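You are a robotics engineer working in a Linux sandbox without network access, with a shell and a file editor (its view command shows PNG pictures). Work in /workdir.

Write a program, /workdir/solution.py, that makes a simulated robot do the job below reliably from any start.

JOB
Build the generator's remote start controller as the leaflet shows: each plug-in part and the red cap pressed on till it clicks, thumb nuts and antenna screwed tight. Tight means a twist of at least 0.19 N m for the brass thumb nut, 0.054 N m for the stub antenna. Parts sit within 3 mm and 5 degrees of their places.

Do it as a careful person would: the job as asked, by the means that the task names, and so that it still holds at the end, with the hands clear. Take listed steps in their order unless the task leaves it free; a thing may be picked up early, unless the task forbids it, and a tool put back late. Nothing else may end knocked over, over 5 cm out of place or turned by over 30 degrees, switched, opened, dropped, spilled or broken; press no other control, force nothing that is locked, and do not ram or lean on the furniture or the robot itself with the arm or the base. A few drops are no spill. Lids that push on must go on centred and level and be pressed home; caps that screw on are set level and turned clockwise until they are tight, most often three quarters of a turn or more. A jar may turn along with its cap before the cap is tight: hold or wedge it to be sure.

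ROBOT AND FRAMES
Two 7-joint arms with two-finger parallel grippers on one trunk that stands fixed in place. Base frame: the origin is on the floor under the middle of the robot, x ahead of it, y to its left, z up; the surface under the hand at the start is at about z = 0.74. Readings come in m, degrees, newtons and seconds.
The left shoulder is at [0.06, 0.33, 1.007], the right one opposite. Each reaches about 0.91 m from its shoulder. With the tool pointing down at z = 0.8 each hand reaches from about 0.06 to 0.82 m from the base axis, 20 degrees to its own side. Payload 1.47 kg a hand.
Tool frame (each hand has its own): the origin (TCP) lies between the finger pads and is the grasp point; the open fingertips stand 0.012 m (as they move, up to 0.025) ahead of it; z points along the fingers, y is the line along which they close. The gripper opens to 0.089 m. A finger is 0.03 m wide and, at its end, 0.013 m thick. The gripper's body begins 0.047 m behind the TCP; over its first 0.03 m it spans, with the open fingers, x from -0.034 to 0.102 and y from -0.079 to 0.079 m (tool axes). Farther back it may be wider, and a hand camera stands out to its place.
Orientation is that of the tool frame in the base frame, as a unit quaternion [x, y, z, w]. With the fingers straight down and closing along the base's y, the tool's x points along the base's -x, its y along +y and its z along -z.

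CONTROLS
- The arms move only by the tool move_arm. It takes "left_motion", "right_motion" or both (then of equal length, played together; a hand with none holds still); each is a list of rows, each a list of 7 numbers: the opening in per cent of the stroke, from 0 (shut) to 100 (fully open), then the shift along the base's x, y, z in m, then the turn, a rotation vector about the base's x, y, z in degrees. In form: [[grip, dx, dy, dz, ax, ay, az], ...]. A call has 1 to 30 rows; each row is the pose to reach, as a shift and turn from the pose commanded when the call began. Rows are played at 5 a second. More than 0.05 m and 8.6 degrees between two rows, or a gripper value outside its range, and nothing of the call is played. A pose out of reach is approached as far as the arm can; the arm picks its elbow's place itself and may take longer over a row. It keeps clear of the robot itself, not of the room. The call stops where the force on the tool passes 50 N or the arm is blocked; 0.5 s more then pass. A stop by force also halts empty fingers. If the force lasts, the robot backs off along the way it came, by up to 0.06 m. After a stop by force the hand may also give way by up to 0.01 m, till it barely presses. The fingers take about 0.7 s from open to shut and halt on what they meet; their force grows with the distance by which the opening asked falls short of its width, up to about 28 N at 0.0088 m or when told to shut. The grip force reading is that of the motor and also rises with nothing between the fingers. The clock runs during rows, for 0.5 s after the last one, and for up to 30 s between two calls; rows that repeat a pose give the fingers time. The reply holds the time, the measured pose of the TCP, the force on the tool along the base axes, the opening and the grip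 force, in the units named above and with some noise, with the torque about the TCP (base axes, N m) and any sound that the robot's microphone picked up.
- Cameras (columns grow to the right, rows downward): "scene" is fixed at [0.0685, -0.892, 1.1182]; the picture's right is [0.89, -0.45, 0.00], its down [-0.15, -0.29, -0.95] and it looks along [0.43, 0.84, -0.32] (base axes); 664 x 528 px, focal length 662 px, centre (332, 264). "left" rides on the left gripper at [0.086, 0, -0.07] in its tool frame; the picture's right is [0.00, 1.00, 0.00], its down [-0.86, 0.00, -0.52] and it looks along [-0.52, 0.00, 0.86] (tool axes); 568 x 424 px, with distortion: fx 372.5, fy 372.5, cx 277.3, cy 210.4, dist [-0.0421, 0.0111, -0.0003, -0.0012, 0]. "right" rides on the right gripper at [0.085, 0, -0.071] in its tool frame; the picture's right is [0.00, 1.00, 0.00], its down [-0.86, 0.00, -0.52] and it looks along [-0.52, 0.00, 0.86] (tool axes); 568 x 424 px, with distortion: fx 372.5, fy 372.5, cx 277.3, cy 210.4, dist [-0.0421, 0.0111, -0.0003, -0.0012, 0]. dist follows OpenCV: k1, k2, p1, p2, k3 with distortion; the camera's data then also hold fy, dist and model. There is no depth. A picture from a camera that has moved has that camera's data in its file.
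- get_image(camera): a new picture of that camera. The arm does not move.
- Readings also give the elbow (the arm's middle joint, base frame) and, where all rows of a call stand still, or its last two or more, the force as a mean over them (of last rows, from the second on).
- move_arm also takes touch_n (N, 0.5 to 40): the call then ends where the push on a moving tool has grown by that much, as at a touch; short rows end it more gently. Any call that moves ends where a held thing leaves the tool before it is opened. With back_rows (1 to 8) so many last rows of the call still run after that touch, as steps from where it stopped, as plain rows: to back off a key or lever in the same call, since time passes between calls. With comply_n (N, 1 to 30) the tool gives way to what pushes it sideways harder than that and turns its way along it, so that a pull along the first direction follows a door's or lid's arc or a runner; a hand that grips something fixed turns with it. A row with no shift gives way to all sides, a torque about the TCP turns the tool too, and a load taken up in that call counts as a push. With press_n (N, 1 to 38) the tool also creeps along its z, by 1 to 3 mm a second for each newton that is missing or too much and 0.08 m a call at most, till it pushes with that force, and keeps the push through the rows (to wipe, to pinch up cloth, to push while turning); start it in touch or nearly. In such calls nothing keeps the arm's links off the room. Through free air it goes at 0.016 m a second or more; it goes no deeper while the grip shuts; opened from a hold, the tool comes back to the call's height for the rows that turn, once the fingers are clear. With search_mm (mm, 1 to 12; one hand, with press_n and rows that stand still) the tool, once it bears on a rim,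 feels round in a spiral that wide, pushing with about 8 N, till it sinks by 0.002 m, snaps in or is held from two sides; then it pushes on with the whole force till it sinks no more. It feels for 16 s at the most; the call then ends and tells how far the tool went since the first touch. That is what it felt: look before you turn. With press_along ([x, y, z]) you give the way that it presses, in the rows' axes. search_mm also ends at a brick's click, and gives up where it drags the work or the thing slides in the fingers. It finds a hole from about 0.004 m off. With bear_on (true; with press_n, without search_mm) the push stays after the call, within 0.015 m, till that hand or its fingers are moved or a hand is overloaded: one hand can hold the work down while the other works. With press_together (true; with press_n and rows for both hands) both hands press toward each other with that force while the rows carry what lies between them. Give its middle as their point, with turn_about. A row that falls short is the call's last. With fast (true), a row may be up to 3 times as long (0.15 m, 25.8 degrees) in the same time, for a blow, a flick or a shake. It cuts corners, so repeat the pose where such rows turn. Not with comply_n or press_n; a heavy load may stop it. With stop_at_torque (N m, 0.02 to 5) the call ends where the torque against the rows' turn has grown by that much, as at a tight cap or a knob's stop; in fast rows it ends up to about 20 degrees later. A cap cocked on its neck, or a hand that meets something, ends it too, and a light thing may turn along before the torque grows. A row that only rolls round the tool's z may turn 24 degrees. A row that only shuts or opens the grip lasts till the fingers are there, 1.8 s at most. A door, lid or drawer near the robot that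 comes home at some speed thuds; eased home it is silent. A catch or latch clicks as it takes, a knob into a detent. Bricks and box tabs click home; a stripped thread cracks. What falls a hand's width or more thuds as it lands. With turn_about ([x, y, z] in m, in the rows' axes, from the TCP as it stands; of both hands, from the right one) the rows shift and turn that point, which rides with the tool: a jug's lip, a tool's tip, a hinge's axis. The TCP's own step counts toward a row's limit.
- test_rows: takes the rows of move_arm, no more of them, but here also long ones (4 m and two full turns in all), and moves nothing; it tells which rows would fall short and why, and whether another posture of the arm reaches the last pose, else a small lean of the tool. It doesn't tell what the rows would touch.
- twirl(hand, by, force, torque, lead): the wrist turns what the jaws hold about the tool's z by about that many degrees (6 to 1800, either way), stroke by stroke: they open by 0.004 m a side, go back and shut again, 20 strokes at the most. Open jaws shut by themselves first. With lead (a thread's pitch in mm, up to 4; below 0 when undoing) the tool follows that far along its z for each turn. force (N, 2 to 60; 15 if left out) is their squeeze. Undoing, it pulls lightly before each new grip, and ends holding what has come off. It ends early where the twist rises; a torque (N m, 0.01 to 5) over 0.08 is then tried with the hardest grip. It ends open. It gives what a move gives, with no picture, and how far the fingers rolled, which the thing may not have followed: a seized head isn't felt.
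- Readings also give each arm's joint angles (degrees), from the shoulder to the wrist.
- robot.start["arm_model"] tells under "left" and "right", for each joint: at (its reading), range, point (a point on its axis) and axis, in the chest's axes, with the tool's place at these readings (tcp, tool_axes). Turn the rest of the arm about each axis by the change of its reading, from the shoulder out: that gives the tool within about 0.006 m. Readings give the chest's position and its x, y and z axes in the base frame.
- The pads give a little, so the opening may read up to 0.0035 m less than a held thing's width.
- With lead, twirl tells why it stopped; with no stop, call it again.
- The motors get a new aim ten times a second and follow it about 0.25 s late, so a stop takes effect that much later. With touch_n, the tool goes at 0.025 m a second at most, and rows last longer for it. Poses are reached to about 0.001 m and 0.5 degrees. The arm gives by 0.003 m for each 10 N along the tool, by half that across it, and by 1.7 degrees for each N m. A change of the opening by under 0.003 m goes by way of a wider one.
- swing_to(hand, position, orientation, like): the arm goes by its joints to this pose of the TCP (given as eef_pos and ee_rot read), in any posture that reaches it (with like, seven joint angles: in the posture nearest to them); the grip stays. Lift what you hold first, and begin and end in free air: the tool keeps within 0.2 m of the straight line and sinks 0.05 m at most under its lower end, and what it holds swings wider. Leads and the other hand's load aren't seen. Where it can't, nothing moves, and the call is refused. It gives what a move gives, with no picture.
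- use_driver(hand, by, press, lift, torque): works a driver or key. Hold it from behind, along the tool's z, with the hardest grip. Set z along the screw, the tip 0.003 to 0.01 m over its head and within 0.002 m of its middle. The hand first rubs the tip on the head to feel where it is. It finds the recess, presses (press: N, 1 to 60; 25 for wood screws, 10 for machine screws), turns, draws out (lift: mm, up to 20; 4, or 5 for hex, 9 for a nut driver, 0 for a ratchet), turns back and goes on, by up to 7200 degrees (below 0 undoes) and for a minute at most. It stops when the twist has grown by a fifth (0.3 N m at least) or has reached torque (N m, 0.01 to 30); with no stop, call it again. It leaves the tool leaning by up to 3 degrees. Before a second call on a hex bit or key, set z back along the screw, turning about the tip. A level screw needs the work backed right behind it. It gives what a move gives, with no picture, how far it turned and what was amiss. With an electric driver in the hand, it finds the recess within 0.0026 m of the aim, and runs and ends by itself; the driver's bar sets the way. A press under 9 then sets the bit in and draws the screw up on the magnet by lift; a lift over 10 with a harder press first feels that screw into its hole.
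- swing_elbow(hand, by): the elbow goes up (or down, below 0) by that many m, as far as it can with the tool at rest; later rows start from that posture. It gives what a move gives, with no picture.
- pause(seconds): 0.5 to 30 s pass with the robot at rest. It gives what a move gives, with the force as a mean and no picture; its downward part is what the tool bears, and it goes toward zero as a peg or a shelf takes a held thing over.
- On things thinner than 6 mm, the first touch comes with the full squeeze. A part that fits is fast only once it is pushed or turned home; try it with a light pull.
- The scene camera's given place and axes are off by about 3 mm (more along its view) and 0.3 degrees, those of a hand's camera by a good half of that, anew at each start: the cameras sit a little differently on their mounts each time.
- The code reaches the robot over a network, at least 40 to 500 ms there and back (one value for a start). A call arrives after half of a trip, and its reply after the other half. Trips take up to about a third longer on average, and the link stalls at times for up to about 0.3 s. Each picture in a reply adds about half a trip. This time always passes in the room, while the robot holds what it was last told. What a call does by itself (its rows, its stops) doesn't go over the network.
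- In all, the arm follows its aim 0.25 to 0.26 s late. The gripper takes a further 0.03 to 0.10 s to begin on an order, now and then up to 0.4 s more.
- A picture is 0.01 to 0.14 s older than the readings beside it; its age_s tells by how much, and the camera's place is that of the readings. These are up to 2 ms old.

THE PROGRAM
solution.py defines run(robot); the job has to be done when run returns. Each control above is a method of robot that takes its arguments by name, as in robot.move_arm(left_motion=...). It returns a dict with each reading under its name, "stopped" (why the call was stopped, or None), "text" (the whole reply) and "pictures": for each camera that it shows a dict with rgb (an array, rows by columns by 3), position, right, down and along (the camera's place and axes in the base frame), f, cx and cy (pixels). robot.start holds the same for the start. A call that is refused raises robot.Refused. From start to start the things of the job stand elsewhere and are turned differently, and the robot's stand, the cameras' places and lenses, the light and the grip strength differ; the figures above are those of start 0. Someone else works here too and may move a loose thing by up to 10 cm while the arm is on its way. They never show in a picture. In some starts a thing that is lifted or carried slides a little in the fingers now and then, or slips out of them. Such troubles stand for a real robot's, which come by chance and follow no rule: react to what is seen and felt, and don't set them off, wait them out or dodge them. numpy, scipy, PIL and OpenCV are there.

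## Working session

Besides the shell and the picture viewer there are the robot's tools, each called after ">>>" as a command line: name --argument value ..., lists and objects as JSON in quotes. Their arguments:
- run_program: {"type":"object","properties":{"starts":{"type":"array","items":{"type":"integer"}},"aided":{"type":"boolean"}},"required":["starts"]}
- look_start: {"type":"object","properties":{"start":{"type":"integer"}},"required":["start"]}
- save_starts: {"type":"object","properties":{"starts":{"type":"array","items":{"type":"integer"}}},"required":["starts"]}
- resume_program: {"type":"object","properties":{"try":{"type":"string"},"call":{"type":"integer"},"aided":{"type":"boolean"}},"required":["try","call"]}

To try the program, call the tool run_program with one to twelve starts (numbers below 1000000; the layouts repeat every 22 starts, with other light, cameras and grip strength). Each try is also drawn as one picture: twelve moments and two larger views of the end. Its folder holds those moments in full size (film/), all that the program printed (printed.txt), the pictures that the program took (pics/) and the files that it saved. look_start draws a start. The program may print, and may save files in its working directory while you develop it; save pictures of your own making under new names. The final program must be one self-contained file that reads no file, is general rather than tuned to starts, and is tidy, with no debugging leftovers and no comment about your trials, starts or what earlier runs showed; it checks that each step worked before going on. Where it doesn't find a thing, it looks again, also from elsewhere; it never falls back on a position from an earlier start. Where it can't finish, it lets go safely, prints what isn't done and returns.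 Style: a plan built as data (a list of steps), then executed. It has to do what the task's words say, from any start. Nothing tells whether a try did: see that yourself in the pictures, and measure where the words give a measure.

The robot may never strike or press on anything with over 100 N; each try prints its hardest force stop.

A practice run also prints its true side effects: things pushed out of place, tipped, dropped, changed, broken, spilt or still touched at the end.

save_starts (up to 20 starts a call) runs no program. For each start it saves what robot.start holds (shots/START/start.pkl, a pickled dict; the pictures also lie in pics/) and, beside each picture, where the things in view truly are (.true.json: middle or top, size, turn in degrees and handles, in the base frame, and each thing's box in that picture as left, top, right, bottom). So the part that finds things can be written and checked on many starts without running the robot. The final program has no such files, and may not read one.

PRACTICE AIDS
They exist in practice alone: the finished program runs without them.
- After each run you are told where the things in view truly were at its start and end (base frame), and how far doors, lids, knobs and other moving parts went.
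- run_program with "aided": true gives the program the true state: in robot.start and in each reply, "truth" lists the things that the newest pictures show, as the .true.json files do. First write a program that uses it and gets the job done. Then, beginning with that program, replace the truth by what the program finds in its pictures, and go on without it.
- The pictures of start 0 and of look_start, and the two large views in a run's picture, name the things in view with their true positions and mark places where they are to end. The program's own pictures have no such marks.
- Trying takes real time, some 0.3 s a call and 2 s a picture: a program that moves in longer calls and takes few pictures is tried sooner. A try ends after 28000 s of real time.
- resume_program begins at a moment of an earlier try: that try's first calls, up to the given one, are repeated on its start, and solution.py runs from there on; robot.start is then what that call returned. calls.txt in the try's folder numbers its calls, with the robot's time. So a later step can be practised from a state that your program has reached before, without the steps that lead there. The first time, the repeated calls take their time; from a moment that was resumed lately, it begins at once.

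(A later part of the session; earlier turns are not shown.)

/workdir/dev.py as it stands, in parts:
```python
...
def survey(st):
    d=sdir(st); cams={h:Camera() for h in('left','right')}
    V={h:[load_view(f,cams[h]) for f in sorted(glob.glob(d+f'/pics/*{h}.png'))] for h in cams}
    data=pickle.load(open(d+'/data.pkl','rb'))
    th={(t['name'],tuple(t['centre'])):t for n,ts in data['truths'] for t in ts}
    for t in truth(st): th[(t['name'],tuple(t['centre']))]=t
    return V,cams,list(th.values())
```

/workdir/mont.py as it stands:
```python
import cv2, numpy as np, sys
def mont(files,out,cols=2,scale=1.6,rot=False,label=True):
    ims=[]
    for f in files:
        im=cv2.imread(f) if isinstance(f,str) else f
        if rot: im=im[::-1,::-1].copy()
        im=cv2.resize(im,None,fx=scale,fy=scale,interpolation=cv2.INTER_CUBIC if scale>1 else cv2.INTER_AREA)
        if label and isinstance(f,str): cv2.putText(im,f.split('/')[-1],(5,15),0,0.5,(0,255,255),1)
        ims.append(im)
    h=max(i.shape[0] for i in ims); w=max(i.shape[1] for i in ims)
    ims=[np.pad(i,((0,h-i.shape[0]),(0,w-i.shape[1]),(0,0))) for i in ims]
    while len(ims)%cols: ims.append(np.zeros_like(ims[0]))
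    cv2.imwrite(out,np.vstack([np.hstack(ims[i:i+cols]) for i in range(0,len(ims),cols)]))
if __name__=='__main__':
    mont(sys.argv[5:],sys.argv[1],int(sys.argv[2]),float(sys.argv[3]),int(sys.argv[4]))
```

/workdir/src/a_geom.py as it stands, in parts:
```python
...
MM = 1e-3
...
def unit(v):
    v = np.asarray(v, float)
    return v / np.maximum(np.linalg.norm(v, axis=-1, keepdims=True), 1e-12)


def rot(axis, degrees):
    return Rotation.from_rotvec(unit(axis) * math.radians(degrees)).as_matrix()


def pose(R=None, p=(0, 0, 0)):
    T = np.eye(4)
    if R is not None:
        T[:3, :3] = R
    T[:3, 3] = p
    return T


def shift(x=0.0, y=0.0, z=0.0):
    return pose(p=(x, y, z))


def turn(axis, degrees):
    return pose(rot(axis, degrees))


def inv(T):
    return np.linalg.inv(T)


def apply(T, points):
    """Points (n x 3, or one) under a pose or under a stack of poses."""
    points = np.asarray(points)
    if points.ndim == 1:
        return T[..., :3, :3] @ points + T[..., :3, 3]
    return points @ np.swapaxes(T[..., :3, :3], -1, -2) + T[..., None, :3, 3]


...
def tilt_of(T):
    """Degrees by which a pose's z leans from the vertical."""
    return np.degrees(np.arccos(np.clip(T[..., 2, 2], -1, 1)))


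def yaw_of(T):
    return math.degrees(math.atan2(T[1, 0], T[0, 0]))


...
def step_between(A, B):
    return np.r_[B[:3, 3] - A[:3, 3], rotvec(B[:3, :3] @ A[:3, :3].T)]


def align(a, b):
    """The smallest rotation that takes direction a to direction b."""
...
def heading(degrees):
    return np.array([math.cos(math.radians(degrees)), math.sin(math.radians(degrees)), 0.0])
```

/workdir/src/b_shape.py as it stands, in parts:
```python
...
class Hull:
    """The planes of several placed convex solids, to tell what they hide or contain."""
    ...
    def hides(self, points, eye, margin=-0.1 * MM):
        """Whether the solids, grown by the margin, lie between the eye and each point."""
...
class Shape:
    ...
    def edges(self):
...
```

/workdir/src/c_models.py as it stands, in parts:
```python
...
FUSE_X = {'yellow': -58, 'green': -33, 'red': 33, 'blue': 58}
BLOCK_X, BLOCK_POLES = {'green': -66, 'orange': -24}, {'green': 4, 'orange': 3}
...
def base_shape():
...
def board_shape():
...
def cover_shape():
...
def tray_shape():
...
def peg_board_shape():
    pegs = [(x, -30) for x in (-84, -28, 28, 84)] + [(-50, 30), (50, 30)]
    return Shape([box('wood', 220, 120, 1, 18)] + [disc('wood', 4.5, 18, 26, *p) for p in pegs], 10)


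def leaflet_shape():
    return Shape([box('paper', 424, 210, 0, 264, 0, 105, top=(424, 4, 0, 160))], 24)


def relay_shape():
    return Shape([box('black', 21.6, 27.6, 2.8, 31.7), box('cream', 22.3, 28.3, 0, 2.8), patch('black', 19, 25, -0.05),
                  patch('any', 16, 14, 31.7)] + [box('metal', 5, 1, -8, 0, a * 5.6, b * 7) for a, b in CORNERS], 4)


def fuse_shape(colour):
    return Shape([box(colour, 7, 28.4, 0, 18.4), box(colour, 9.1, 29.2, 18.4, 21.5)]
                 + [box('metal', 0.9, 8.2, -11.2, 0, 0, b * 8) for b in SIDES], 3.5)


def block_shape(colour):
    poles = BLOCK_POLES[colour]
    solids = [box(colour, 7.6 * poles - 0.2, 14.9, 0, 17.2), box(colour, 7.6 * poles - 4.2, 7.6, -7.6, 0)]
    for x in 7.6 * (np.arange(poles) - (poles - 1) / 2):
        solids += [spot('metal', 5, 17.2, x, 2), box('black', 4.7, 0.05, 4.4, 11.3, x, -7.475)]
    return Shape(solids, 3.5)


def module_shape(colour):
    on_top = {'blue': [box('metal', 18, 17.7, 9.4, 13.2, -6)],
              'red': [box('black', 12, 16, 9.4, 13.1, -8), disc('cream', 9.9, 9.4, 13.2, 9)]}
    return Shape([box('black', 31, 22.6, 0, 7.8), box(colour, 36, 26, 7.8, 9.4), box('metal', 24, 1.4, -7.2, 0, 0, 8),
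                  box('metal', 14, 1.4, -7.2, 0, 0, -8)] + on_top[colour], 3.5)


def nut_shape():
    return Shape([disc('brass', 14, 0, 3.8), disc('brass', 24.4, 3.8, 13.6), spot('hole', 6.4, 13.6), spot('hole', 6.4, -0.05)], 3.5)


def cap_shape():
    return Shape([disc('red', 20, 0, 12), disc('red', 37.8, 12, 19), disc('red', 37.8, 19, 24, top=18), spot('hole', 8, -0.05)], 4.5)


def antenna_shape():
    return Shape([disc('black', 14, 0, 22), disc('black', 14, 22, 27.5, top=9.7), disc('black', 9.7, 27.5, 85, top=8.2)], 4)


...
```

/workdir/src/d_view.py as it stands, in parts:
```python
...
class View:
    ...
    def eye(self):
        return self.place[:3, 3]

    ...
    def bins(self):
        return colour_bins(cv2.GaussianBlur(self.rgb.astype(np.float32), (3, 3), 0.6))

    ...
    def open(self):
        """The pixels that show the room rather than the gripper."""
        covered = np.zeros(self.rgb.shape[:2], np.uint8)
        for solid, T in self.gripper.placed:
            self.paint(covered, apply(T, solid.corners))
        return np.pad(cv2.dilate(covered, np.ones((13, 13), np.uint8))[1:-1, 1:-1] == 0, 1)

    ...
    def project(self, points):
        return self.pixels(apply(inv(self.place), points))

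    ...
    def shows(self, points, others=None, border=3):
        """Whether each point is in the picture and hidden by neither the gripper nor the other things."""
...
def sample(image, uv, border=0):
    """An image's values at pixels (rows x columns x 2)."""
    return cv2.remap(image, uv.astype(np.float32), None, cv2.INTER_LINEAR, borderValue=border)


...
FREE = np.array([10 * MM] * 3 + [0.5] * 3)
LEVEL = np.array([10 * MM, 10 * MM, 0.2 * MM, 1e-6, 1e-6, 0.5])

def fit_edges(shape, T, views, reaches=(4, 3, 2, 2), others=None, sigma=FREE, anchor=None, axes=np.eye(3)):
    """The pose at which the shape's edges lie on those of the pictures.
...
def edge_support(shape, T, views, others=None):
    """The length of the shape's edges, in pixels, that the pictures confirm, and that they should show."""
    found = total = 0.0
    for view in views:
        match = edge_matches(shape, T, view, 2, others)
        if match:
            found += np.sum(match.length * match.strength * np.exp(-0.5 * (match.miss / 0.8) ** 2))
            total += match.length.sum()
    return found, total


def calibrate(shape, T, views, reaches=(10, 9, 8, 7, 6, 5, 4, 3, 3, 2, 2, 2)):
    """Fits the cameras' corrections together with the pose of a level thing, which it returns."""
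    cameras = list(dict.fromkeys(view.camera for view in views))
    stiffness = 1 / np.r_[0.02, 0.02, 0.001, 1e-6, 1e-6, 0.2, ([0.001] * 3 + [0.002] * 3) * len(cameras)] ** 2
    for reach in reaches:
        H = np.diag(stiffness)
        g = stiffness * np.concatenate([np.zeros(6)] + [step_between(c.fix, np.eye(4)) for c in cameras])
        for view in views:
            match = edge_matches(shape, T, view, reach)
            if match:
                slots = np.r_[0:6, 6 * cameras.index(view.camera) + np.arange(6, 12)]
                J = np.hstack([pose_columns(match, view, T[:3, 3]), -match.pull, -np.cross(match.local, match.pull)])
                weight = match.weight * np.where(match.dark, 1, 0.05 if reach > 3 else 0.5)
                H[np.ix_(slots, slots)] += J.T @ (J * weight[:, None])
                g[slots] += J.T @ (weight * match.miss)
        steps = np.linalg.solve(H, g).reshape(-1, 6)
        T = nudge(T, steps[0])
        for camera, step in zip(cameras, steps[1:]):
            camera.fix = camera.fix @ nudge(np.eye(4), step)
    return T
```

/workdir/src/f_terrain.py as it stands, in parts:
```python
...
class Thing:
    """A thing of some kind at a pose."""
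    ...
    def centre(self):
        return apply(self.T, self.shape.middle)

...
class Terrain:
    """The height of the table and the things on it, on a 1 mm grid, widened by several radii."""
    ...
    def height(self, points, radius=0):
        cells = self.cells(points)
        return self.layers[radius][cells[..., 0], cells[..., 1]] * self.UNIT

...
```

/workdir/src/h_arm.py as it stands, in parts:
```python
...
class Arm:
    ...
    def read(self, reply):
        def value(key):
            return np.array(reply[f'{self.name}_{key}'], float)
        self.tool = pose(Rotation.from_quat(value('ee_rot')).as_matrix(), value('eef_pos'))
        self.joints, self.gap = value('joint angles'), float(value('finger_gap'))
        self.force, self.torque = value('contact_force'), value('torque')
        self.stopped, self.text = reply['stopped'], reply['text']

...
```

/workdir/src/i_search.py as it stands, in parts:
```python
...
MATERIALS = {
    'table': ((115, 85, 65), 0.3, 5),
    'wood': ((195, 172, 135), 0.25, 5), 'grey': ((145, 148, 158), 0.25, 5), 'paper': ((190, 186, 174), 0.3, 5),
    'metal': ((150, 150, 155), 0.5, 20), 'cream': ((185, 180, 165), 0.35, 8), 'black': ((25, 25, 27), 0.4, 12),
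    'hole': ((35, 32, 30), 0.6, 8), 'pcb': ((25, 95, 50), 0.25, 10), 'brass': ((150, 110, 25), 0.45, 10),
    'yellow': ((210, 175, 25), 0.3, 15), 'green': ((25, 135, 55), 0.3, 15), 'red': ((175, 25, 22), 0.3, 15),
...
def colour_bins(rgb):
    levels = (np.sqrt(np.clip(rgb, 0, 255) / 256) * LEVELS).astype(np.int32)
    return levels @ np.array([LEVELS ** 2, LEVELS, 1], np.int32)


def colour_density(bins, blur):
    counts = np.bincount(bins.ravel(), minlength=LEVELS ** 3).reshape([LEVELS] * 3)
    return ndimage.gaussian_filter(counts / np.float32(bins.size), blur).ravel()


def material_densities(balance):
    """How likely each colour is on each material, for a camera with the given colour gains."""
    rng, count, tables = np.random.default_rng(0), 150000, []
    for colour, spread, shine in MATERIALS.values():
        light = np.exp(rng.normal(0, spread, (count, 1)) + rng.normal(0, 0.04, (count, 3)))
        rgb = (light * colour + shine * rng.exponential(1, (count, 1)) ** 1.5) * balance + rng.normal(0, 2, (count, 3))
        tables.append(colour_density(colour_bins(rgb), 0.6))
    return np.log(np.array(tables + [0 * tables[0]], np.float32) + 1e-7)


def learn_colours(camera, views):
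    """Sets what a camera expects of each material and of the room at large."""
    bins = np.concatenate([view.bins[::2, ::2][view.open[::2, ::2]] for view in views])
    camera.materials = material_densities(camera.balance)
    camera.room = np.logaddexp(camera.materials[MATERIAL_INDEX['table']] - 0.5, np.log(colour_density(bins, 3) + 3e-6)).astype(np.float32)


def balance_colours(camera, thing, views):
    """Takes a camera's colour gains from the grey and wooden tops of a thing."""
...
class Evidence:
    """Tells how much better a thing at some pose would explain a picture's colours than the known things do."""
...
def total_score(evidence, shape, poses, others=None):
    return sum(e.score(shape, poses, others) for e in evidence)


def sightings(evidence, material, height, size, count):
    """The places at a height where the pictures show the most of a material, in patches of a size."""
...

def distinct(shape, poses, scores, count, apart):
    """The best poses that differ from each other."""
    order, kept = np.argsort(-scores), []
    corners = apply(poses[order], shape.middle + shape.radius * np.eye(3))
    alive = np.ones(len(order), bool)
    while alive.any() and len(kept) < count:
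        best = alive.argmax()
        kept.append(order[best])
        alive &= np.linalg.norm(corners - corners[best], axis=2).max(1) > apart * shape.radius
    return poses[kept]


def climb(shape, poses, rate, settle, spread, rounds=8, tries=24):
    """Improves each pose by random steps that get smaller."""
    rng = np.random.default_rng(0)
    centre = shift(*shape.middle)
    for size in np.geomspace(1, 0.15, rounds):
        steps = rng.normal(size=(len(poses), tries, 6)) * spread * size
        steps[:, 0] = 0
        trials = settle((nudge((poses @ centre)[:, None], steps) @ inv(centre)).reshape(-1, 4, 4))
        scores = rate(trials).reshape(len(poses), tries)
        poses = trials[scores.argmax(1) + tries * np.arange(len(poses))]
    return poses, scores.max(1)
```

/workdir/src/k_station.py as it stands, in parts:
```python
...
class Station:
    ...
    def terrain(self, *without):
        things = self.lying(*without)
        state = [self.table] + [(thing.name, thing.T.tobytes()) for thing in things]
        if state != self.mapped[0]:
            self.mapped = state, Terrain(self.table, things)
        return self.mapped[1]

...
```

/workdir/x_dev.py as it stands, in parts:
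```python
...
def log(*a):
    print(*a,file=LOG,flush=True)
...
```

View /workdir/v/a.png

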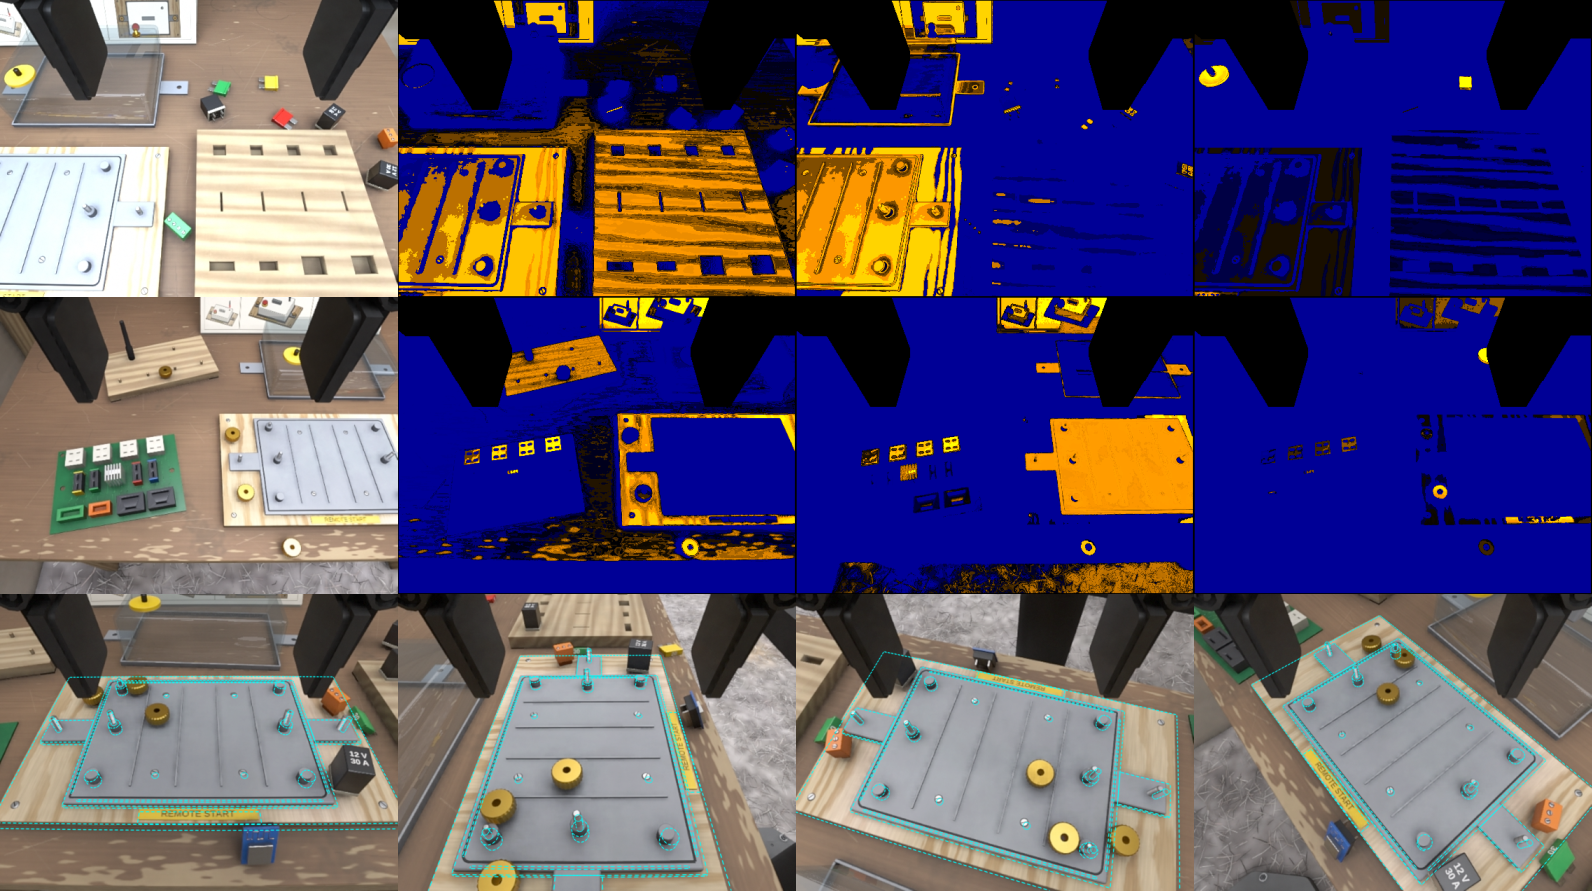

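```bash
cd /workdir && cat > src/e_kinds.py <<'E'

# ---------------------------------------------------------------- kinds of things

class Kind:
    """A kind of thing: its shape, the material it is spotted by, and in how many turns about z it looks the same."""

    def __init__(self, name, shape, key, folds=1, count=1):
        self.name, self.shape, self.key, self.count = name, shape, key, count
        self.large, self.round = shape.radius > 0.06, folds > 2
        self.symmetries = np.array([turn(Z, 360 * k / folds) for k in range(folds)])

    @functools.cached_property
    def key_point(self):
        """The middle of what shows of the key material."""
        skin = self.shape.skin
        weights = (skin.materials == self.key) * np.maximum(skin.areas[:, 2], 0)
        return weights @ skin.points / weights.sum() if self.large else self.shape.middle

    @functools.cached_property
    def weight_point(self):
        return np.average([s.corners.mean(0) for s in self.shape.bulk], 0, [ConvexHull(s.corners).volume for s in self.shape.bulk])

    @functools.cached_property
    def rests(self):
        """The orientations in which it stays put on a level surface, the upright one first."""
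        if self.large:
            return np.eye(4)[None]
        planes = ConvexHull(self.shape.corners).equations
        gaps = -(planes[:, :3] @ self.weight_point + planes[:, 3])
        downs = []
        for down, gap in sorted(zip(planes[:, :3], gaps), key=lambda pair: pair[0][2]):
            foot = self.weight_point + gap * down
            if (planes[:, :3] @ foot + planes[:, 3]).max() < 0.002 * MM:
                down = np.round(down) if np.abs(down).max() > 0.9997 else down
                if all((self.symmetries[:, :3, :3] @ known @ down).max() < 0.98 for known in downs):
                    downs.append(down)
        return np.array([pose(align(down, -Z)) for down in downs])


BASE = Kind('base', base_shape(), 'grey')
TRAY = Kind('tray', tray_shape(), 'wood')
PEG_BOARD = Kind('peg board', peg_board_shape(), 'wood')
LEAFLET = Kind('leaflet', leaflet_shape(), 'paper')
BOARD = Kind('circuit board', board_shape(), 'pcb')
COVER = Kind('clear cover', cover_shape(), 'yellow')
FUSES = {c: Kind(f'{c} blade fuse', fuse_shape(c), c, folds=2) for c in FUSE_X}
BLOCKS = {c: Kind(f'{c} terminal block', block_shape(c), c) for c in BLOCK_X}
MODULES = {c: Kind(f'{c} {use} module', module_shape(c), c) for c, use in (('blue', 'wireless'), ('red', 'timer'))}
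RELAY = Kind('cube relay', relay_shape(), 'black', folds=2, count=4)
NUT = Kind('brass thumb nut', nut_shape(), 'brass', folds=24, count=4)
CAP = Kind('red mushroom cap', cap_shape(), 'red', folds=24)
ANTENNA = Kind('stub antenna', antenna_shape(), 'black', folds=24)
PARTS = [*FUSES.values(), *BLOCKS.values(), *MODULES.values(), RELAY, NUT, CAP, ANTENNA]
E
cat >> src/i_search.py <<'E'


def merit_of(shape, T, evidence, others):
    """How well a pose explains the pictures, by colours and by edges."""
    odds, area = total_score(evidence, shape, T[None], others)[:, 0]
    found, total = edge_support(shape, T, [e.view for e in evidence], others)
    return SimpleNamespace(T=T, merit=odds + 8 * (found - 0.4 * total), odds=odds / (area + 100), area=area, support=found / (total + 10))


def locate_large(kind, points, evidence, table, others):
    """The best level pose of a large thing whose key material shows at one of the points."""
    shape, views = kind.shape, [e.view for e in evidence]
    poses = np.array([pose(rot(Z, yaw), point) @ shift(*-kind.key_point) for point in points for yaw in range(0, 360, 10)])
    poses[:, 2, 3] = table

    def rate(trials):
        return total_score(evidence, shape, trials)[0]
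    poses, scores = climb(shape, distinct(shape, poses, rate(poses), 4, 0.3), rate, lambda T: T, np.r_[0.025, 0.025, 0, 0, 0, 0.12])
    poses = np.array([poses[scores.argmax()] @ shift(*shape.middle) @ turn(Z, yaw) @ shift(*-shape.middle) for yaw in (0, 90, 180, 270)])
    poses = np.vstack([poses[:1], distinct(shape, poses[1:], rate(poses[1:]), 3 if kind is TRAY else 1, 0.3)])
    poses, _ = climb(shape, poses, rate, lambda T: T, np.r_[0.006, 0.006, 0, 0, 0, 0.03], rounds=5)
    fits = [merit_of(shape, fit_edges(shape, T, views, (5, 4, 3, 2), others, LEVEL), evidence, others) for T in poses]
    return max(fits, key=lambda fit: fit.merit)


def locate_part(kind, point, evidence, terrain, others, leaning=True):
    """The best pose of a small part near a point: at rest on a level surface, or else leaning on something."""
    shape, views = kind.shape, [e.view for e in evidence]
    feet = np.vstack([shape.corners, shape.edges.points[::8]])

    def settle(poses, floating=False):
        points, middles = apply(poses, feet), apply(poses, shape.middle)[:, None]
        sink = (terrain.height(points - 1.5 * MM * unit(points - middles)) - points[..., 2]).max(1)
        poses[:, 2, 3] += np.maximum(sink - MM, 0) if floating else sink
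        return poses

    def rate(trials):
        return total_score(evidence, shape, trials)[0]

    def placed(orientations, offsets):
        return np.array([shift(*(point + offset)) @ T @ shift(*-shape.middle) for T in orientations for offset in offsets])

    yaws = [turn(Z, yaw) for yaw in range(0, 360, 20)]
    resting = [yaw @ rest for rest in kind.rests for yaw in (yaws[:1] if kind.round and abs(rest[2, 2]) > 0.99 else yaws)]
    poses = settle(placed(resting, [0 * X] + [7 * MM * heading(a) for a in range(0, 360, 72)]))
    poses, scores = climb(shape, distinct(kind, poses, rate(poses), 10, 0.5), rate, settle, np.r_[4 * MM, 4 * MM, 0, 0, 0, 0.2], 6, 16)
    fits = [merit_of(shape, fit_edges(shape, T, views, (3, 2, 2), others, RESTING), evidence, others)
            for T in distinct(kind, poses, scores, 4, 0.25)]
    best = max(fits, key=lambda fit: fit.merit)
    around = apply(best.T, shape.middle) + [radius * heading(a) for a in range(0, 360, 30) for radius in (0, shape.radius / 2, shape.radius)]
    if leaning and np.ptp(terrain.height(around, 5)) > 2 * MM:
        point = apply(best.T, shape.middle)
        poses = settle(placed([pose(R) for R in Rotation.random(900, 0).as_matrix()], [-4 * MM * Z]), True)
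        poses = np.vstack([distinct(kind, poses, rate(poses), 12, 0.6), [fit.T for fit in fits[:2]]])
        poses, scores = climb(shape, poses, rate, lambda T: settle(T, True), np.r_[[3 * MM] * 3, [0.2] * 3], 10, 16)
        for T in distinct(kind, poses, scores, 4, 0.25):
            fit = merit_of(shape, fit_edges(shape, T, views, (3, 3, 2, 2), others, NEAR), evidence, others)
            fit.merit -= 0.25 * fit.area
            best = max(best, fit, key=lambda fit: fit.merit)
    return best
E
python3 - <<'E'
s=open('/workdir/src/i_search.py').read()
old=s[s.index("def distinct("):s.index("def climb(")]
new='''def distinct(kind, poses, scores, count, apart):
    """The best poses that differ from each other by a share of the thing's size."""
    shape, order, kept = kind.shape, np.argsort(-scores), []
    marks = shape.middle + shape.radius * np.array([Z, -Z] if kind.round else [X, -X, Z])
    places = apply(poses[order], marks)
    alive = np.ones(len(order), bool)
    while alive.any() and len(kept) < count:
        kept.append(order[alive.argmax()])
        for twin in poses[kept[-1]] @ kind.symmetries[:1 if kind.round else None]:
            alive &= np.linalg.norm(places - apply(twin, marks), axis=2).max(1) > apart * shape.radius
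    return poses[kept]


'''
s=s.replace(old,new).replace("distinct(shape, ","distinct(kind, ")
open('/workdir/src/i_search.py','w').write(s)
s=open('/workdir/src/d_view.py').read()
s=s.replace("LEVEL = np.array([10 * MM, 10 * MM, 0.2 * MM, 1e-6, 1e-6, 0.5])","""NEAR = np.array([1 * MM] * 3 + [0.05] * 3)
LEVEL = np.array([10 * MM, 10 * MM, 0.2 * MM, 1e-6, 1e-6, 0.5])
RESTING = np.array([2 * MM, 2 * MM, 0.2 * MM, 1e-3, 1e-3, 0.1])""")
s=s.replace('''    """The length of the shape's edges, in pixels, that the pictures confirm, and that they should show."""''','''    """The length of the shape's edges, in mm, that the pictures confirm, and that they should show."""''')
s=s.replace("""            found += np.sum(match.length * match.strength * np.exp(-0.5 * (match.miss / 0.8) ** 2))
            total += match.length.sum()""","""            lengths = match.length * match.local[:, 2] / view.f[0] / MM
            found += np.sum(lengths * match.strength * np.exp(-0.5 * (match.miss / 0.8) ** 2))
            total += lengths.sum()""")
s=s.replace("""    stiffness = 1 / np.r_[0.02, 0.02, 0.001, 1e-6, 1e-6, 0.2, ([0.001] * 3 + [0.002] * 3) * len(cameras)] ** 2
    for reach in reaches:
        H = np.diag(stiffness)
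        g = stiffness * np.concatenate([np.zeros(6)] + [step_between(c.fix, np.eye(4)) for c in cameras])""","""    first = T
    for reach in reaches:
        stiffness = 1 / np.r_[0.02, 0.02, 1e-3 if reach < 5 else 1e-5, 1e-6, 1e-6, 0.2, ([0.001] * 3 + [0.002] * 3) * len(cameras)] ** 2
        H = np.diag(stiffness)
        g = stiffness * np.concatenate([step_between(T, first)] + [step_between(c.fix, np.eye(4)) for c in cameras])""")
open('/workdir/src/d_view.py','w').write(s)
E
cat > t2.py <<'E'
exec(open('dev.py').read())
for k in PARTS: print(k.name,[round(float(tilt_of(r))) for r in k.rests])
out={}
for st in range(22):
    V,cams,th=survey(st)
    t0=time.time()
    for h in V:
        cams[h].balance=np.ones(3)*np.percentile(np.vstack([v.rgb[v.open] for v in (V[h][0],V[h][5])]).mean(1),35)/93
        learn_colours(cams[h],V[h][:2])
    ev=[Evidence(v) for v in [V['right'][0],V['left'][0],V['right'][4]]]
    f=locate_large(BASE,sightings(ev,'grey',0.756,0.12,5),ev,0.74,None)
    T=f.T; r={}; print(st,round(f.odds,1),end=' ')
    for h in ('right','left'):
        T=calibrate(BASE.shape,T,V[h][1:5]); a,b=edge_support(BASE.shape,T,V[h][1:5])
        balance_colours(cams[h],Thing(BASE,T),V[h][1:5]); learn_colours(cams[h],V[h])
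        r[h]=(T,cams[h].fix,cams[h].balance); print(h[0],(T[:3,3]*1e3).round(1),round(yaw_of(T)),round(a/b,2),end=' | ')
    things=[Thing(BASE,T)]
    views=[v for h in V for v in (V[h][0],*V[h][5:10],V[h][11])]
    for k,size in ((BOARD,0.1),(COVER,0.03),(TRAY,0.15),(PEG_BOARD,0.1),(LEAFLET,0.1)):
        ev=[Evidence(v,things) for v in views]
        seeds=sightings(ev,k.key,0.74+k.key_point[2],size,3)
        ev=sorted(ev,key=lambda e:-e.view.shows((seeds[0]+k.shape.radius*0.6*SIGHTS[::6]*(1,1,0.1))).sum())[:5]
        f=locate_large(k,seeds,ev,0.74,None); things.append(Thing(k,f.T))
        rel=inv(T)@f.T
        print(k.name[-5:],(rel[:2,3]*1e3).round(),round(yaw_of(rel)),round(f.odds,1),round(f.support,2),end=' | ')
    print(round(time.time()-t0))
    r['things']=[(t.name,t.T) for t in things]
    out[st]=r
pickle.dump(out,open('cal.pkl','wb'))
E
time python3 t2.py
```

```text
yellow blade fuse [0, 87, 90, 180]
green blade fuse [0, 87, 90, 180]
red blade fuse [0, 87, 90, 180]
blue blade fuse [0, 87, 90, 180]
green terminal block [0, 90, 90, 90, 90, 180]
orange terminal block [0, 90, 90, 90, 90, 180]
blue wireless module [0, 39, 39, 64, 64, 78, 78, 180]
red timer module [0, 39, 39, 64, 64, 78, 78, 180]
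cube relay [0, 90, 90, 180]
brass thumb nut [0, 90, 180]
red mushroom cap [0, 54, 90, 180]
stub antenna [0, 93, 180]
0 1.2 r [494.5  50.1 741.2] -90 0.68 | l [494.9  49.8 740.8] -90 0.7 | board [300. 241.] -145 0.5 0.27 | cover [-12. 230.] 3 1.4 0.52 | tray [325.  15.] 180 2.1 0.53 | board [-321.  149.] -177 0.8 0.27 | aflet [-170. -379.] 7 1.3 0.25 | 12
1 2.1 r [494.9  50.2 741.6] -90 0.7 | l [495.4  50.7 740.4] -90 0.63 | board [-312.  -37.] 8 0.4 0.64 | cover [ 13. 225.] -1 1.2 0.45 | tray [325.  16.] 0 1.8 0.69 | board [-303.  149.] -5 1.1 0.18 | aflet [ 232. -377.] 2 1.1 0.17 | 10
2 1.2 r [495.8 -49.9 741.2] -90 0.72 | l [495.7 -49.4 741.6] -90 0.7 | board [-439. -253.] 84 -1.0 0.12 | cover [ -5. 227.] -2 1.5 0.48 | tray [325.  17.] 1 1.9 0.76 | board [-379.  141.] -1 0.8 0.21 | aflet [ 293. -378.] 2 1.2 0.23 | 11
3 2.2 r [544.8   0.9 742. ] -90 0.73 | l [544.6   1.1 740.9] -90 0.68 | board [-482. -244.] -14 -1.2 0.13 | cover [-17. 233.] -2 1.4 0.49 | tray [325.  16.] 180 2.0 0.65 | board [-332.  169.] -171 0.7 0.28 | aflet [ 372. -292.] -30 0.0 0.0 | 12
4 0.5 r [494.7   0.5 741.1] -90 0.7 | l [494.3   0.1 742.1] -90 0.65 | board [-325.  -21.] 0 0.7 0.65 | cover [ -1. 214.] 2 1.6 0.49 | tray [330.   3.] 1 1.8 0.79 | board [-370.  160.] 8 1.4 0.29 | aflet [ 223. -302.] 19 2.0 0.0 | 11
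5 1.8 r [495.2  99.8 740.9] -90 0.71 | l [495.7 100.  740.8] -90 0.74 | board [-453. -252.] 59 -1.3 0.21 | cover [ -1. 212.] -3 1.3 0.52 | tray [325.  16.] 0 1.8 0.85 | board [-333.  158.] 177 1.8 0.19 | aflet [ 201. -354.] 2 1.1 0.45 | 13
6 2.1 r [ 545.3 -100.3  741. ] -90 0.69 | l [545.7 -99.8 739.6] -90 0.73 | board [-480. -251.] 96 -1.0 0.14 | cover [ -7. 234.] -1 1.0 0.52 | tray [325.  15.] -180 1.5 0.58 | board [-325.  153.] 0 1.0 0.32 | aflet [ 257. -410.] 6 1.3 0.26 | 10
7 2.0 r [545.   -0.3 741.4] 90 0.68 | l [545.7  -0.2 739.5] 90 0.69 | board [318.  34.] -179 0.9 0.75 | cover [  -1. -220.] -180 1.7 0.55 | tray [-325.  -14.] 180 2.0 0.82 | board [ 304. -145.] 176 1.3 0.18 | aflet [ -62. -329.] 135 0.6 0.17 | 11
8 1.8 r [494.9 -49.6 741.1] -90 0.61 | l [494.6 -49.1 739.7] -90 0.69 | board [-360.  -38.] -6 0.7 0.76 | cover [ 17. 412.] 150 1.2 0.2 | tray [325.  14.] 0 1.7 0.75 | board [-361.  191.] 4 1.7 0.25 | aflet [ 134. -374.] 6 1.3 0.19 | 11
9 2.3 r [494.8 -99.6 740.9] -90 0.73 | l [494.6 -99.2 741.3] -90 0.71 | board [-369.  -43.] 168 0.2 0.28 | cover [-25. 241.] 0 1.7 0.63 | tray [325.  15.] 0 2.0 0.88 | board [-325.  154.] 0 1.2 0.37 | aflet [ 388. -282.] -30 0.0 0.0 | 9
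10 2.2 r [495.7   0.3 740.2] -90 0.69 | l [495.2   0.9 740.7] -90 0.63 | board [-405. -246.] 148 -0.8 0.08 | cover [-24. 225.] -6 1.6 0.49 | tray [325.  16.] -180 2.1 0.62 | board [-370.  163.] -1 1.2 0.2 | aflet [ 234. -355.] 0 0.7 0.6 | 8
11 1.8 r [544.8  -0.  740.8] -90 0.71 | l [544.9  -0.4 741.2] -90 0.69 | board [-430. -290.] 137 -0.9 0.15 | cover [  3. 220.] -3 1.5 0.54 | tray [325.  15.] 0 1.7 0.81 | board [-329.  163.] -167 1.3 0.36 | aflet [275. 378.] 128 -0.5 0.13 | 8
12 1.9 r [ 444.9 -100.8  740.9] -90 0.68 | l [ 445.6 -100.7  740.9] -91 0.66 | board [-401.  -28.] -160 0.6 0.42 | cover [-21. 238.] 0 1.4 0.54 | tray [325.  18.] 0 1.9 0.74 | board [-327.  151.] -2 1.5 0.24 | aflet [ 390. -285.] -29 0.0 0.0 | 10
13 1.7 r [495.1 -99.8 740.7] -90 0.71 | l [494.7 -99.2 740.2] -90 0.65 | board [-497. -272.] 139 -0.8 0.12 | cover [ -1. 237.] 3 1.5 0.48 | tray [325.  14.] 0 1.9 0.81 | board [-345.  167.] 176 0.7 0.26 | aflet [244. 438.] 128 -0.2 0.12 | 8
14 2.0 r [545. -50. 740.] -90 0.7 | l [545.5 -50.1 739.9] -90 0.73 | board [-676.  -74.] 51 -1.6 0.02 | cover [  9. 223.] 4 1.1 0.48 | tray [325.  16.] 0 1.5 0.84 | board [-342.  188.] 174 1.2 0.21 | aflet [ 256. -332.] 11 1.6 0.27 | 8
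15 1.7 r [545.5 -49.9 740.8] -90 0.72 | l [545.8 -49.5 740.4] -90 0.71 | board [-340.  -25.] 11 0.7 0.76 | cover [ 35. 228.] 0 1.2 0.56 | tray [325.  15.] 0 1.4 0.85 | board [-297.  234.] 17 1.4 0.24 | aflet [ 159. -352.] 4 2.2 0.16 | 8
16 2.0 r [494.8  50.2 742.2] -90 0.73 | l [495.2  49.6 740.3] -90 0.71 | board [-700.  -63.] -9 -1.7 0.02 | cover [  9. 228.] -3 1.5 0.45 | tray [324.  16.] 0 1.8 0.87 | board [-359.  191.] -158 0.6 0.33 | aflet [-179. -172.] 175 1.3 0.0 | 7
17 1.6 r [345.3  -0.2 740.2] -90 0.69 | l [345.1   0.2 740.5] -90 0.71 | Traceback (most recent call last):
  File "/workdir/t2.py", line 18, in <module>
    views=[v for h in V for v in (V[h][0],*V[h][5:10],V[h][11])]
                                                      ~~~~^^^^
IndexError: list index out of range

real	2m56.343s
user	2m53.380s
sys	0m2.327s
```

```bash
cd /workdir && cat > t2.py <<'E'
exec(open('dev.py').read())
KINDS={k.name:k for k in PARTS+[BOARD,COVER]}
out={}; S={}
for st in range(22):
    V,cams,th=survey(st)
    c=[t for t in th if t['name']=='clear cover'][0]['centre']
    for h in V:
        cams[h].balance=np.ones(3)*np.percentile(np.vstack([v.rgb[v.open] for v in (V[h][0],V[h][5])]).mean(1),35)/93
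        learn_colours(cams[h],V[h][:2])
    T=pose(rot(Z,-90),(round((c[0]-0.225-0.495)/0.05)*0.05+0.495,round(c[1]/0.05)*0.05,0.7408)); r={}
    if st==15: T[1,3]=-0.05
    if st==12: T[1,3]=-0.1
    for h in ('right','left'):
        T=calibrate(BASE.shape,T,V[h][1:5]); a,b=edge_support(BASE.shape,T,V[h][1:5])
        if a/b<0.58: print('BAD',st,h)
        balance_colours(cams[h],Thing(BASE,T),V[h][1:5])
        r[h]=(T,cams[h].fix,cams[h].balance)
    out[st]=r
    things=[Thing(BASE,T),Thing(TRAY,T@shift(0.325,0.015,0) if st!=4 else T@shift(0.33,0.003))]
    for t in th:
        k=KINDS[t['name']]
        if t['tilt']==0 or (t['tilt']==87 and 'fuse' in t['name']):
            things.append(Thing(k,pose(rot(Z,t['yaw'])@rot(Y,t['tilt']),t['centre'])@shift(*-k.shape.middle)))
    for t in things:
        others=Hull([(s,o.T) for o in things if o is not t and np.linalg.norm(o.centre-t.centre)<o.shape.radius+t.shape.radius+0.03 for s in o.shape.opaque])
        for h in V:
            vs=[v for v in V[h] if v.shows(t.centre[None],None,20)[0] and np.linalg.norm(v.eye-t.centre)<0.42]
            if not vs: continue
            Tt=fit_edges(t.shape,t.T,vs[:4],(3,2,2),others,RESTING)
            for v in vs:
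                sk=t.shape.skin; P=sk.points; eye=apply(inv(Tt),v.eye)
                w=np.sum(sk.areas*unit(eye-P),1)
                idx=np.flatnonzero(w>0); idx=idx[::max(1,len(idx)//400)]
                idx=idx[~t.shape.hull.hides(P[idx],eye)]
                idx=idx[v.shows(apply(Tt,P[idx]),others)]
                if not len(idx): continue
                rgb=sample(cv2.GaussianBlur(v.rgb,(3,3),0.6),v.project(apply(Tt,P[idx]))[None])[0]
                for m in set(sk.materials[idx]):
                    q=sk.materials[idx]==m
                    S.setdefault((t.name,m),[]).append(np.c_[rgb[q]/cams[h].balance,w[idx][q],rgb[q].max(1)>251])
    for h in V:
        for v in V[h][5:10]:
            P=np.c_[np.random.uniform(-0.6,0.6,600),np.random.uniform(-0.12,0.3,600),np.zeros(600)]
            P=apply(T,P); P=P[Terrain(0.74,things).height(P,14)<0.7405] if v is V[h][5] else P[:0]
            P=P[v.shows(P)] if len(P) else P
            if len(P):
                rgb=sample(v.rgb,v.project(P)[None])[0]; S.setdefault(('table','table'),[]).append(np.c_[rgb/cams[h].balance,np.ones(len(P)),rgb.max(1)>251])
pickle.dump(out,open('cal.pkl','wb'))
S={k:np.vstack(v) for k,v in S.items()}
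pickle.dump(S,open('colours.pkl','wb'))
E
time python3 t2.py
cat > t3.py <<'E'
exec(open('dev.py').read())
S=pickle.load(open('colours.pkl','rb'))
rng=np.random.default_rng(0); ims=[]
for k in sorted(S,key=lambda k:k[::-1]):
    d=S[k]; d=d[rng.choice(len(d),4000,p=d[:,3]/d[:,3].sum())]
    c=np.clip(d[:,:3],0,255)
    im=np.full((150,150,3),40,np.uint8)
    lo,hi=c.min(1),c.max(1)
    for a,b,col in zip(hi,lo,c): im[149-int(b*0.58),int(a*0.58)]=np.clip(col[::-1]*1.2+20,0,255)
    cv2.putText(im,k[1]+' '+k[0][:3]+k[0].split()[-1][:4],(2,10),0,0.38,(255,255,255)); im[:,-1]=0; im[-1]=0
    cv2.putText(im,str(np.median(c,0).round().astype(int).tolist()),(2,24),0,0.38,(255,255,255))
    ims.append(im)
mont(ims,'v/a.png',10,1.1)
E
python3 t3.py
```

```text
BAD 9 right
BAD 9 left
real	1m42.559s
user	1m41.419s
sys	0m1.056s
```

View /workdir/v/a.png

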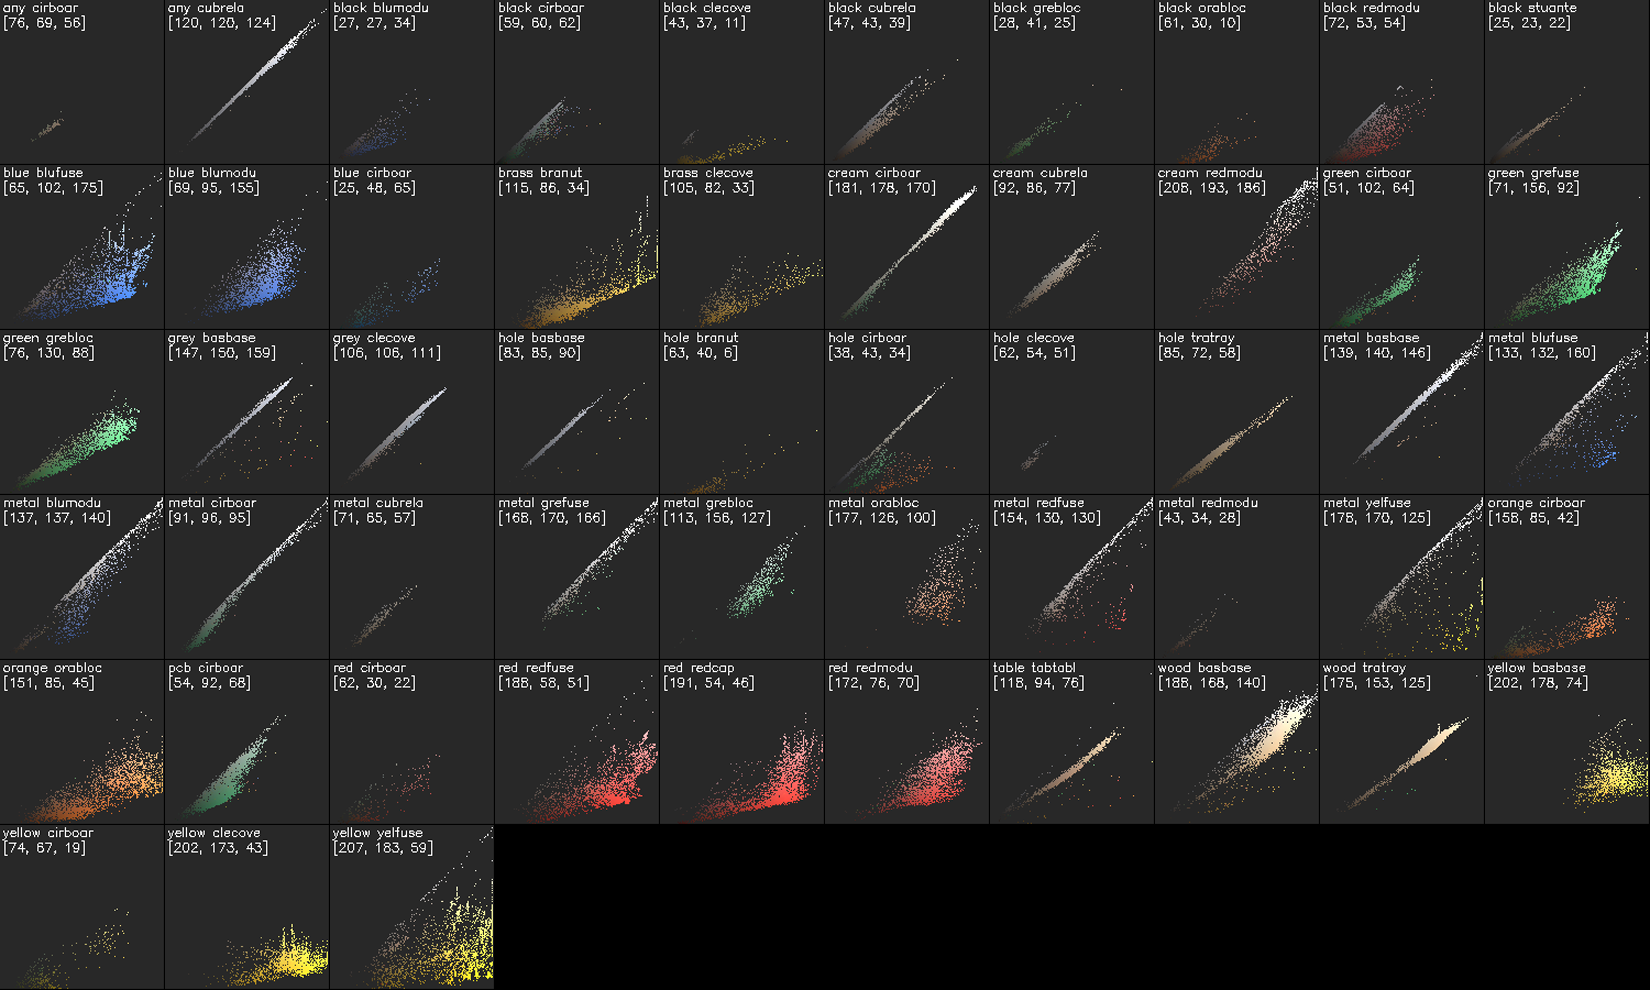

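```bash
cd /workdir && python3 - <<'E'
s=open('/workdir/src/i_search.py').read()
old=s[s.index("def material_densities"):s.index("def learn_colours")]
new='''def material_colours(colour, spread, shade, shine, count):
    """Colours that a material shows: lit or shaded, with some white shine, and blurred into the table at its edges."""
    rng = np.random.default_rng(0)
    light = np.exp(spread * rng.normal(size=(count, 1)) + 0.04 * rng.normal(size=(count, 3)))
    light *= np.where(rng.random((count, 1)) < shade, rng.uniform(0.25, 1, (count, 1)), 1)
    rgb = light * colour + shine * rng.exponential(size=(count, 1))
    table = np.multiply(MATERIALS['table'][0], rng.uniform(0.4, 1.1, (count, 1)))
    return rgb + np.maximum(rng.uniform(-2.5, 0.4, (count, 1)), 0) * (table - rgb) + rng.normal(0, 1.5, (count, 3))


def material_densities(balance):
    """How likely each colour is on each material, for a camera with the given colour gains."""
    tables = [colour_density(colour_bins(material_colours(*look, 150000) * balance), 0.6) for look in MATERIALS.values()]
    return np.log(np.array(tables + [0 * tables[0]], np.float32) + 1e-7)


'''
s=s.replace(old,new)
s=s.replace("    return ndimage.gaussian_filter(counts / np.float32(bins.size), blur).ravel()","    return ndimage.gaussian_filter((counts / bins.size).astype(np.float32), blur).ravel()")
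open('/workdir/src/i_search.py','w').write(s)
E
cat > t3.py <<'E'
exec(open('dev.py').read())
from scipy.optimize import minimize
S=pickle.load(open('colours.pkl','rb'))
rng=np.random.default_rng(0)
use={'table':['table'],'wood':['base','tray'],'grey':['base','cover'],'metal':['fuse','blue wireless','base'],'cream':['board','relay','timer'],'black':['relay','timer','antenna','board'],
 'hole':['board','cover'],'slot':['tray'],'pcb':['board'],'brass':['nut'],'yellow':['fuse','cover','base'],'green':['fuse','block'],'red':['fuse','cap','module'],'blue':['fuse','module'],'orange':['block']}
for m,ks in use.items():
    D=[]
    for k in ks:
        d=np.vstack([v for (n,mm),v in S.items() if mm==('hole' if m=='slot' else m) and k in n]); d=d[d[:,4]==0]
        D.append(d[rng.choice(len(d),5000,p=d[:,3]/d[:,3].sum()),:3])
    D=np.vstack(D); b=colour_bins(D*0.8)
    def f(x):
        return -np.log(colour_density(colour_bins(0.8*material_colours(x[:3]*100,abs(x[3]),np.clip(x[4],0,1),abs(x[5])*100,40000)),0.6)[b]+3e-6).mean()
    x=np.r_[np.percentile(D,60,axis=0)/100-0.12,0.2,0.4,0.15]
    r=minimize(f,x,method='Nelder-Mead',options=dict(maxfev=350,initial_simplex=np.vstack([x,x+np.diag([.1,.1,.1,.08,.25,.1])])))
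    x=r.x; print(f"'{m}': (({x[0]*100:.0f}, {x[1]*100:.0f}, {x[2]*100:.0f}), {abs(x[3]):.2f}, {np.clip(x[4],0,1):.2f}, {abs(x[5])*100:.0f}),  # {r.fun:.2f}")
E
time python3 t3.py
```

```text
'table': ((112, 88, 69), 0.08, 0.13, 17),  # 5.11
'wood': ((174, 152, 123), 0.07, 0.12, 14),  # 5.33
'grey': ((130, 132, 141), 0.07, 0.45, 16),  # 5.21
'metal': ((131, 132, 136), 0.26, 0.42, 35),  # 6.68
'cream': ((158, 143, 130), 0.31, 1.00, 54),  # 6.74
'black': ((19, 16, 14), 0.42, 1.00, 34),  # 6.86
'hole': ((50, 46, 44), 0.00, 0.51, 21),  # 7.00
'slot': ((78, 66, 51), 0.30, 0.08, 8),  # 5.21
'pcb': ((38, 89, 58), 0.05, 1.00, 36),  # 6.22
'brass': ((112, 81, 21), 0.27, 0.24, 19),  # 6.83
'yellow': ((177, 144, 16), 0.16, 0.41, 49),  # 7.37
'green': ((52, 140, 75), 0.07, 0.69, 36),  # 6.92
'red': ((197, 43, 36), 0.03, 0.93, 43),  # 6.92
'blue': ((47, 86, 169), 0.08, 0.74, 35),  # 6.96
'orange': ((167, 73, 16), 0.17, 0.88, 33),  # 7.01
real	0m46.209s
user	0m39.270s
sys	0m6.917s
```

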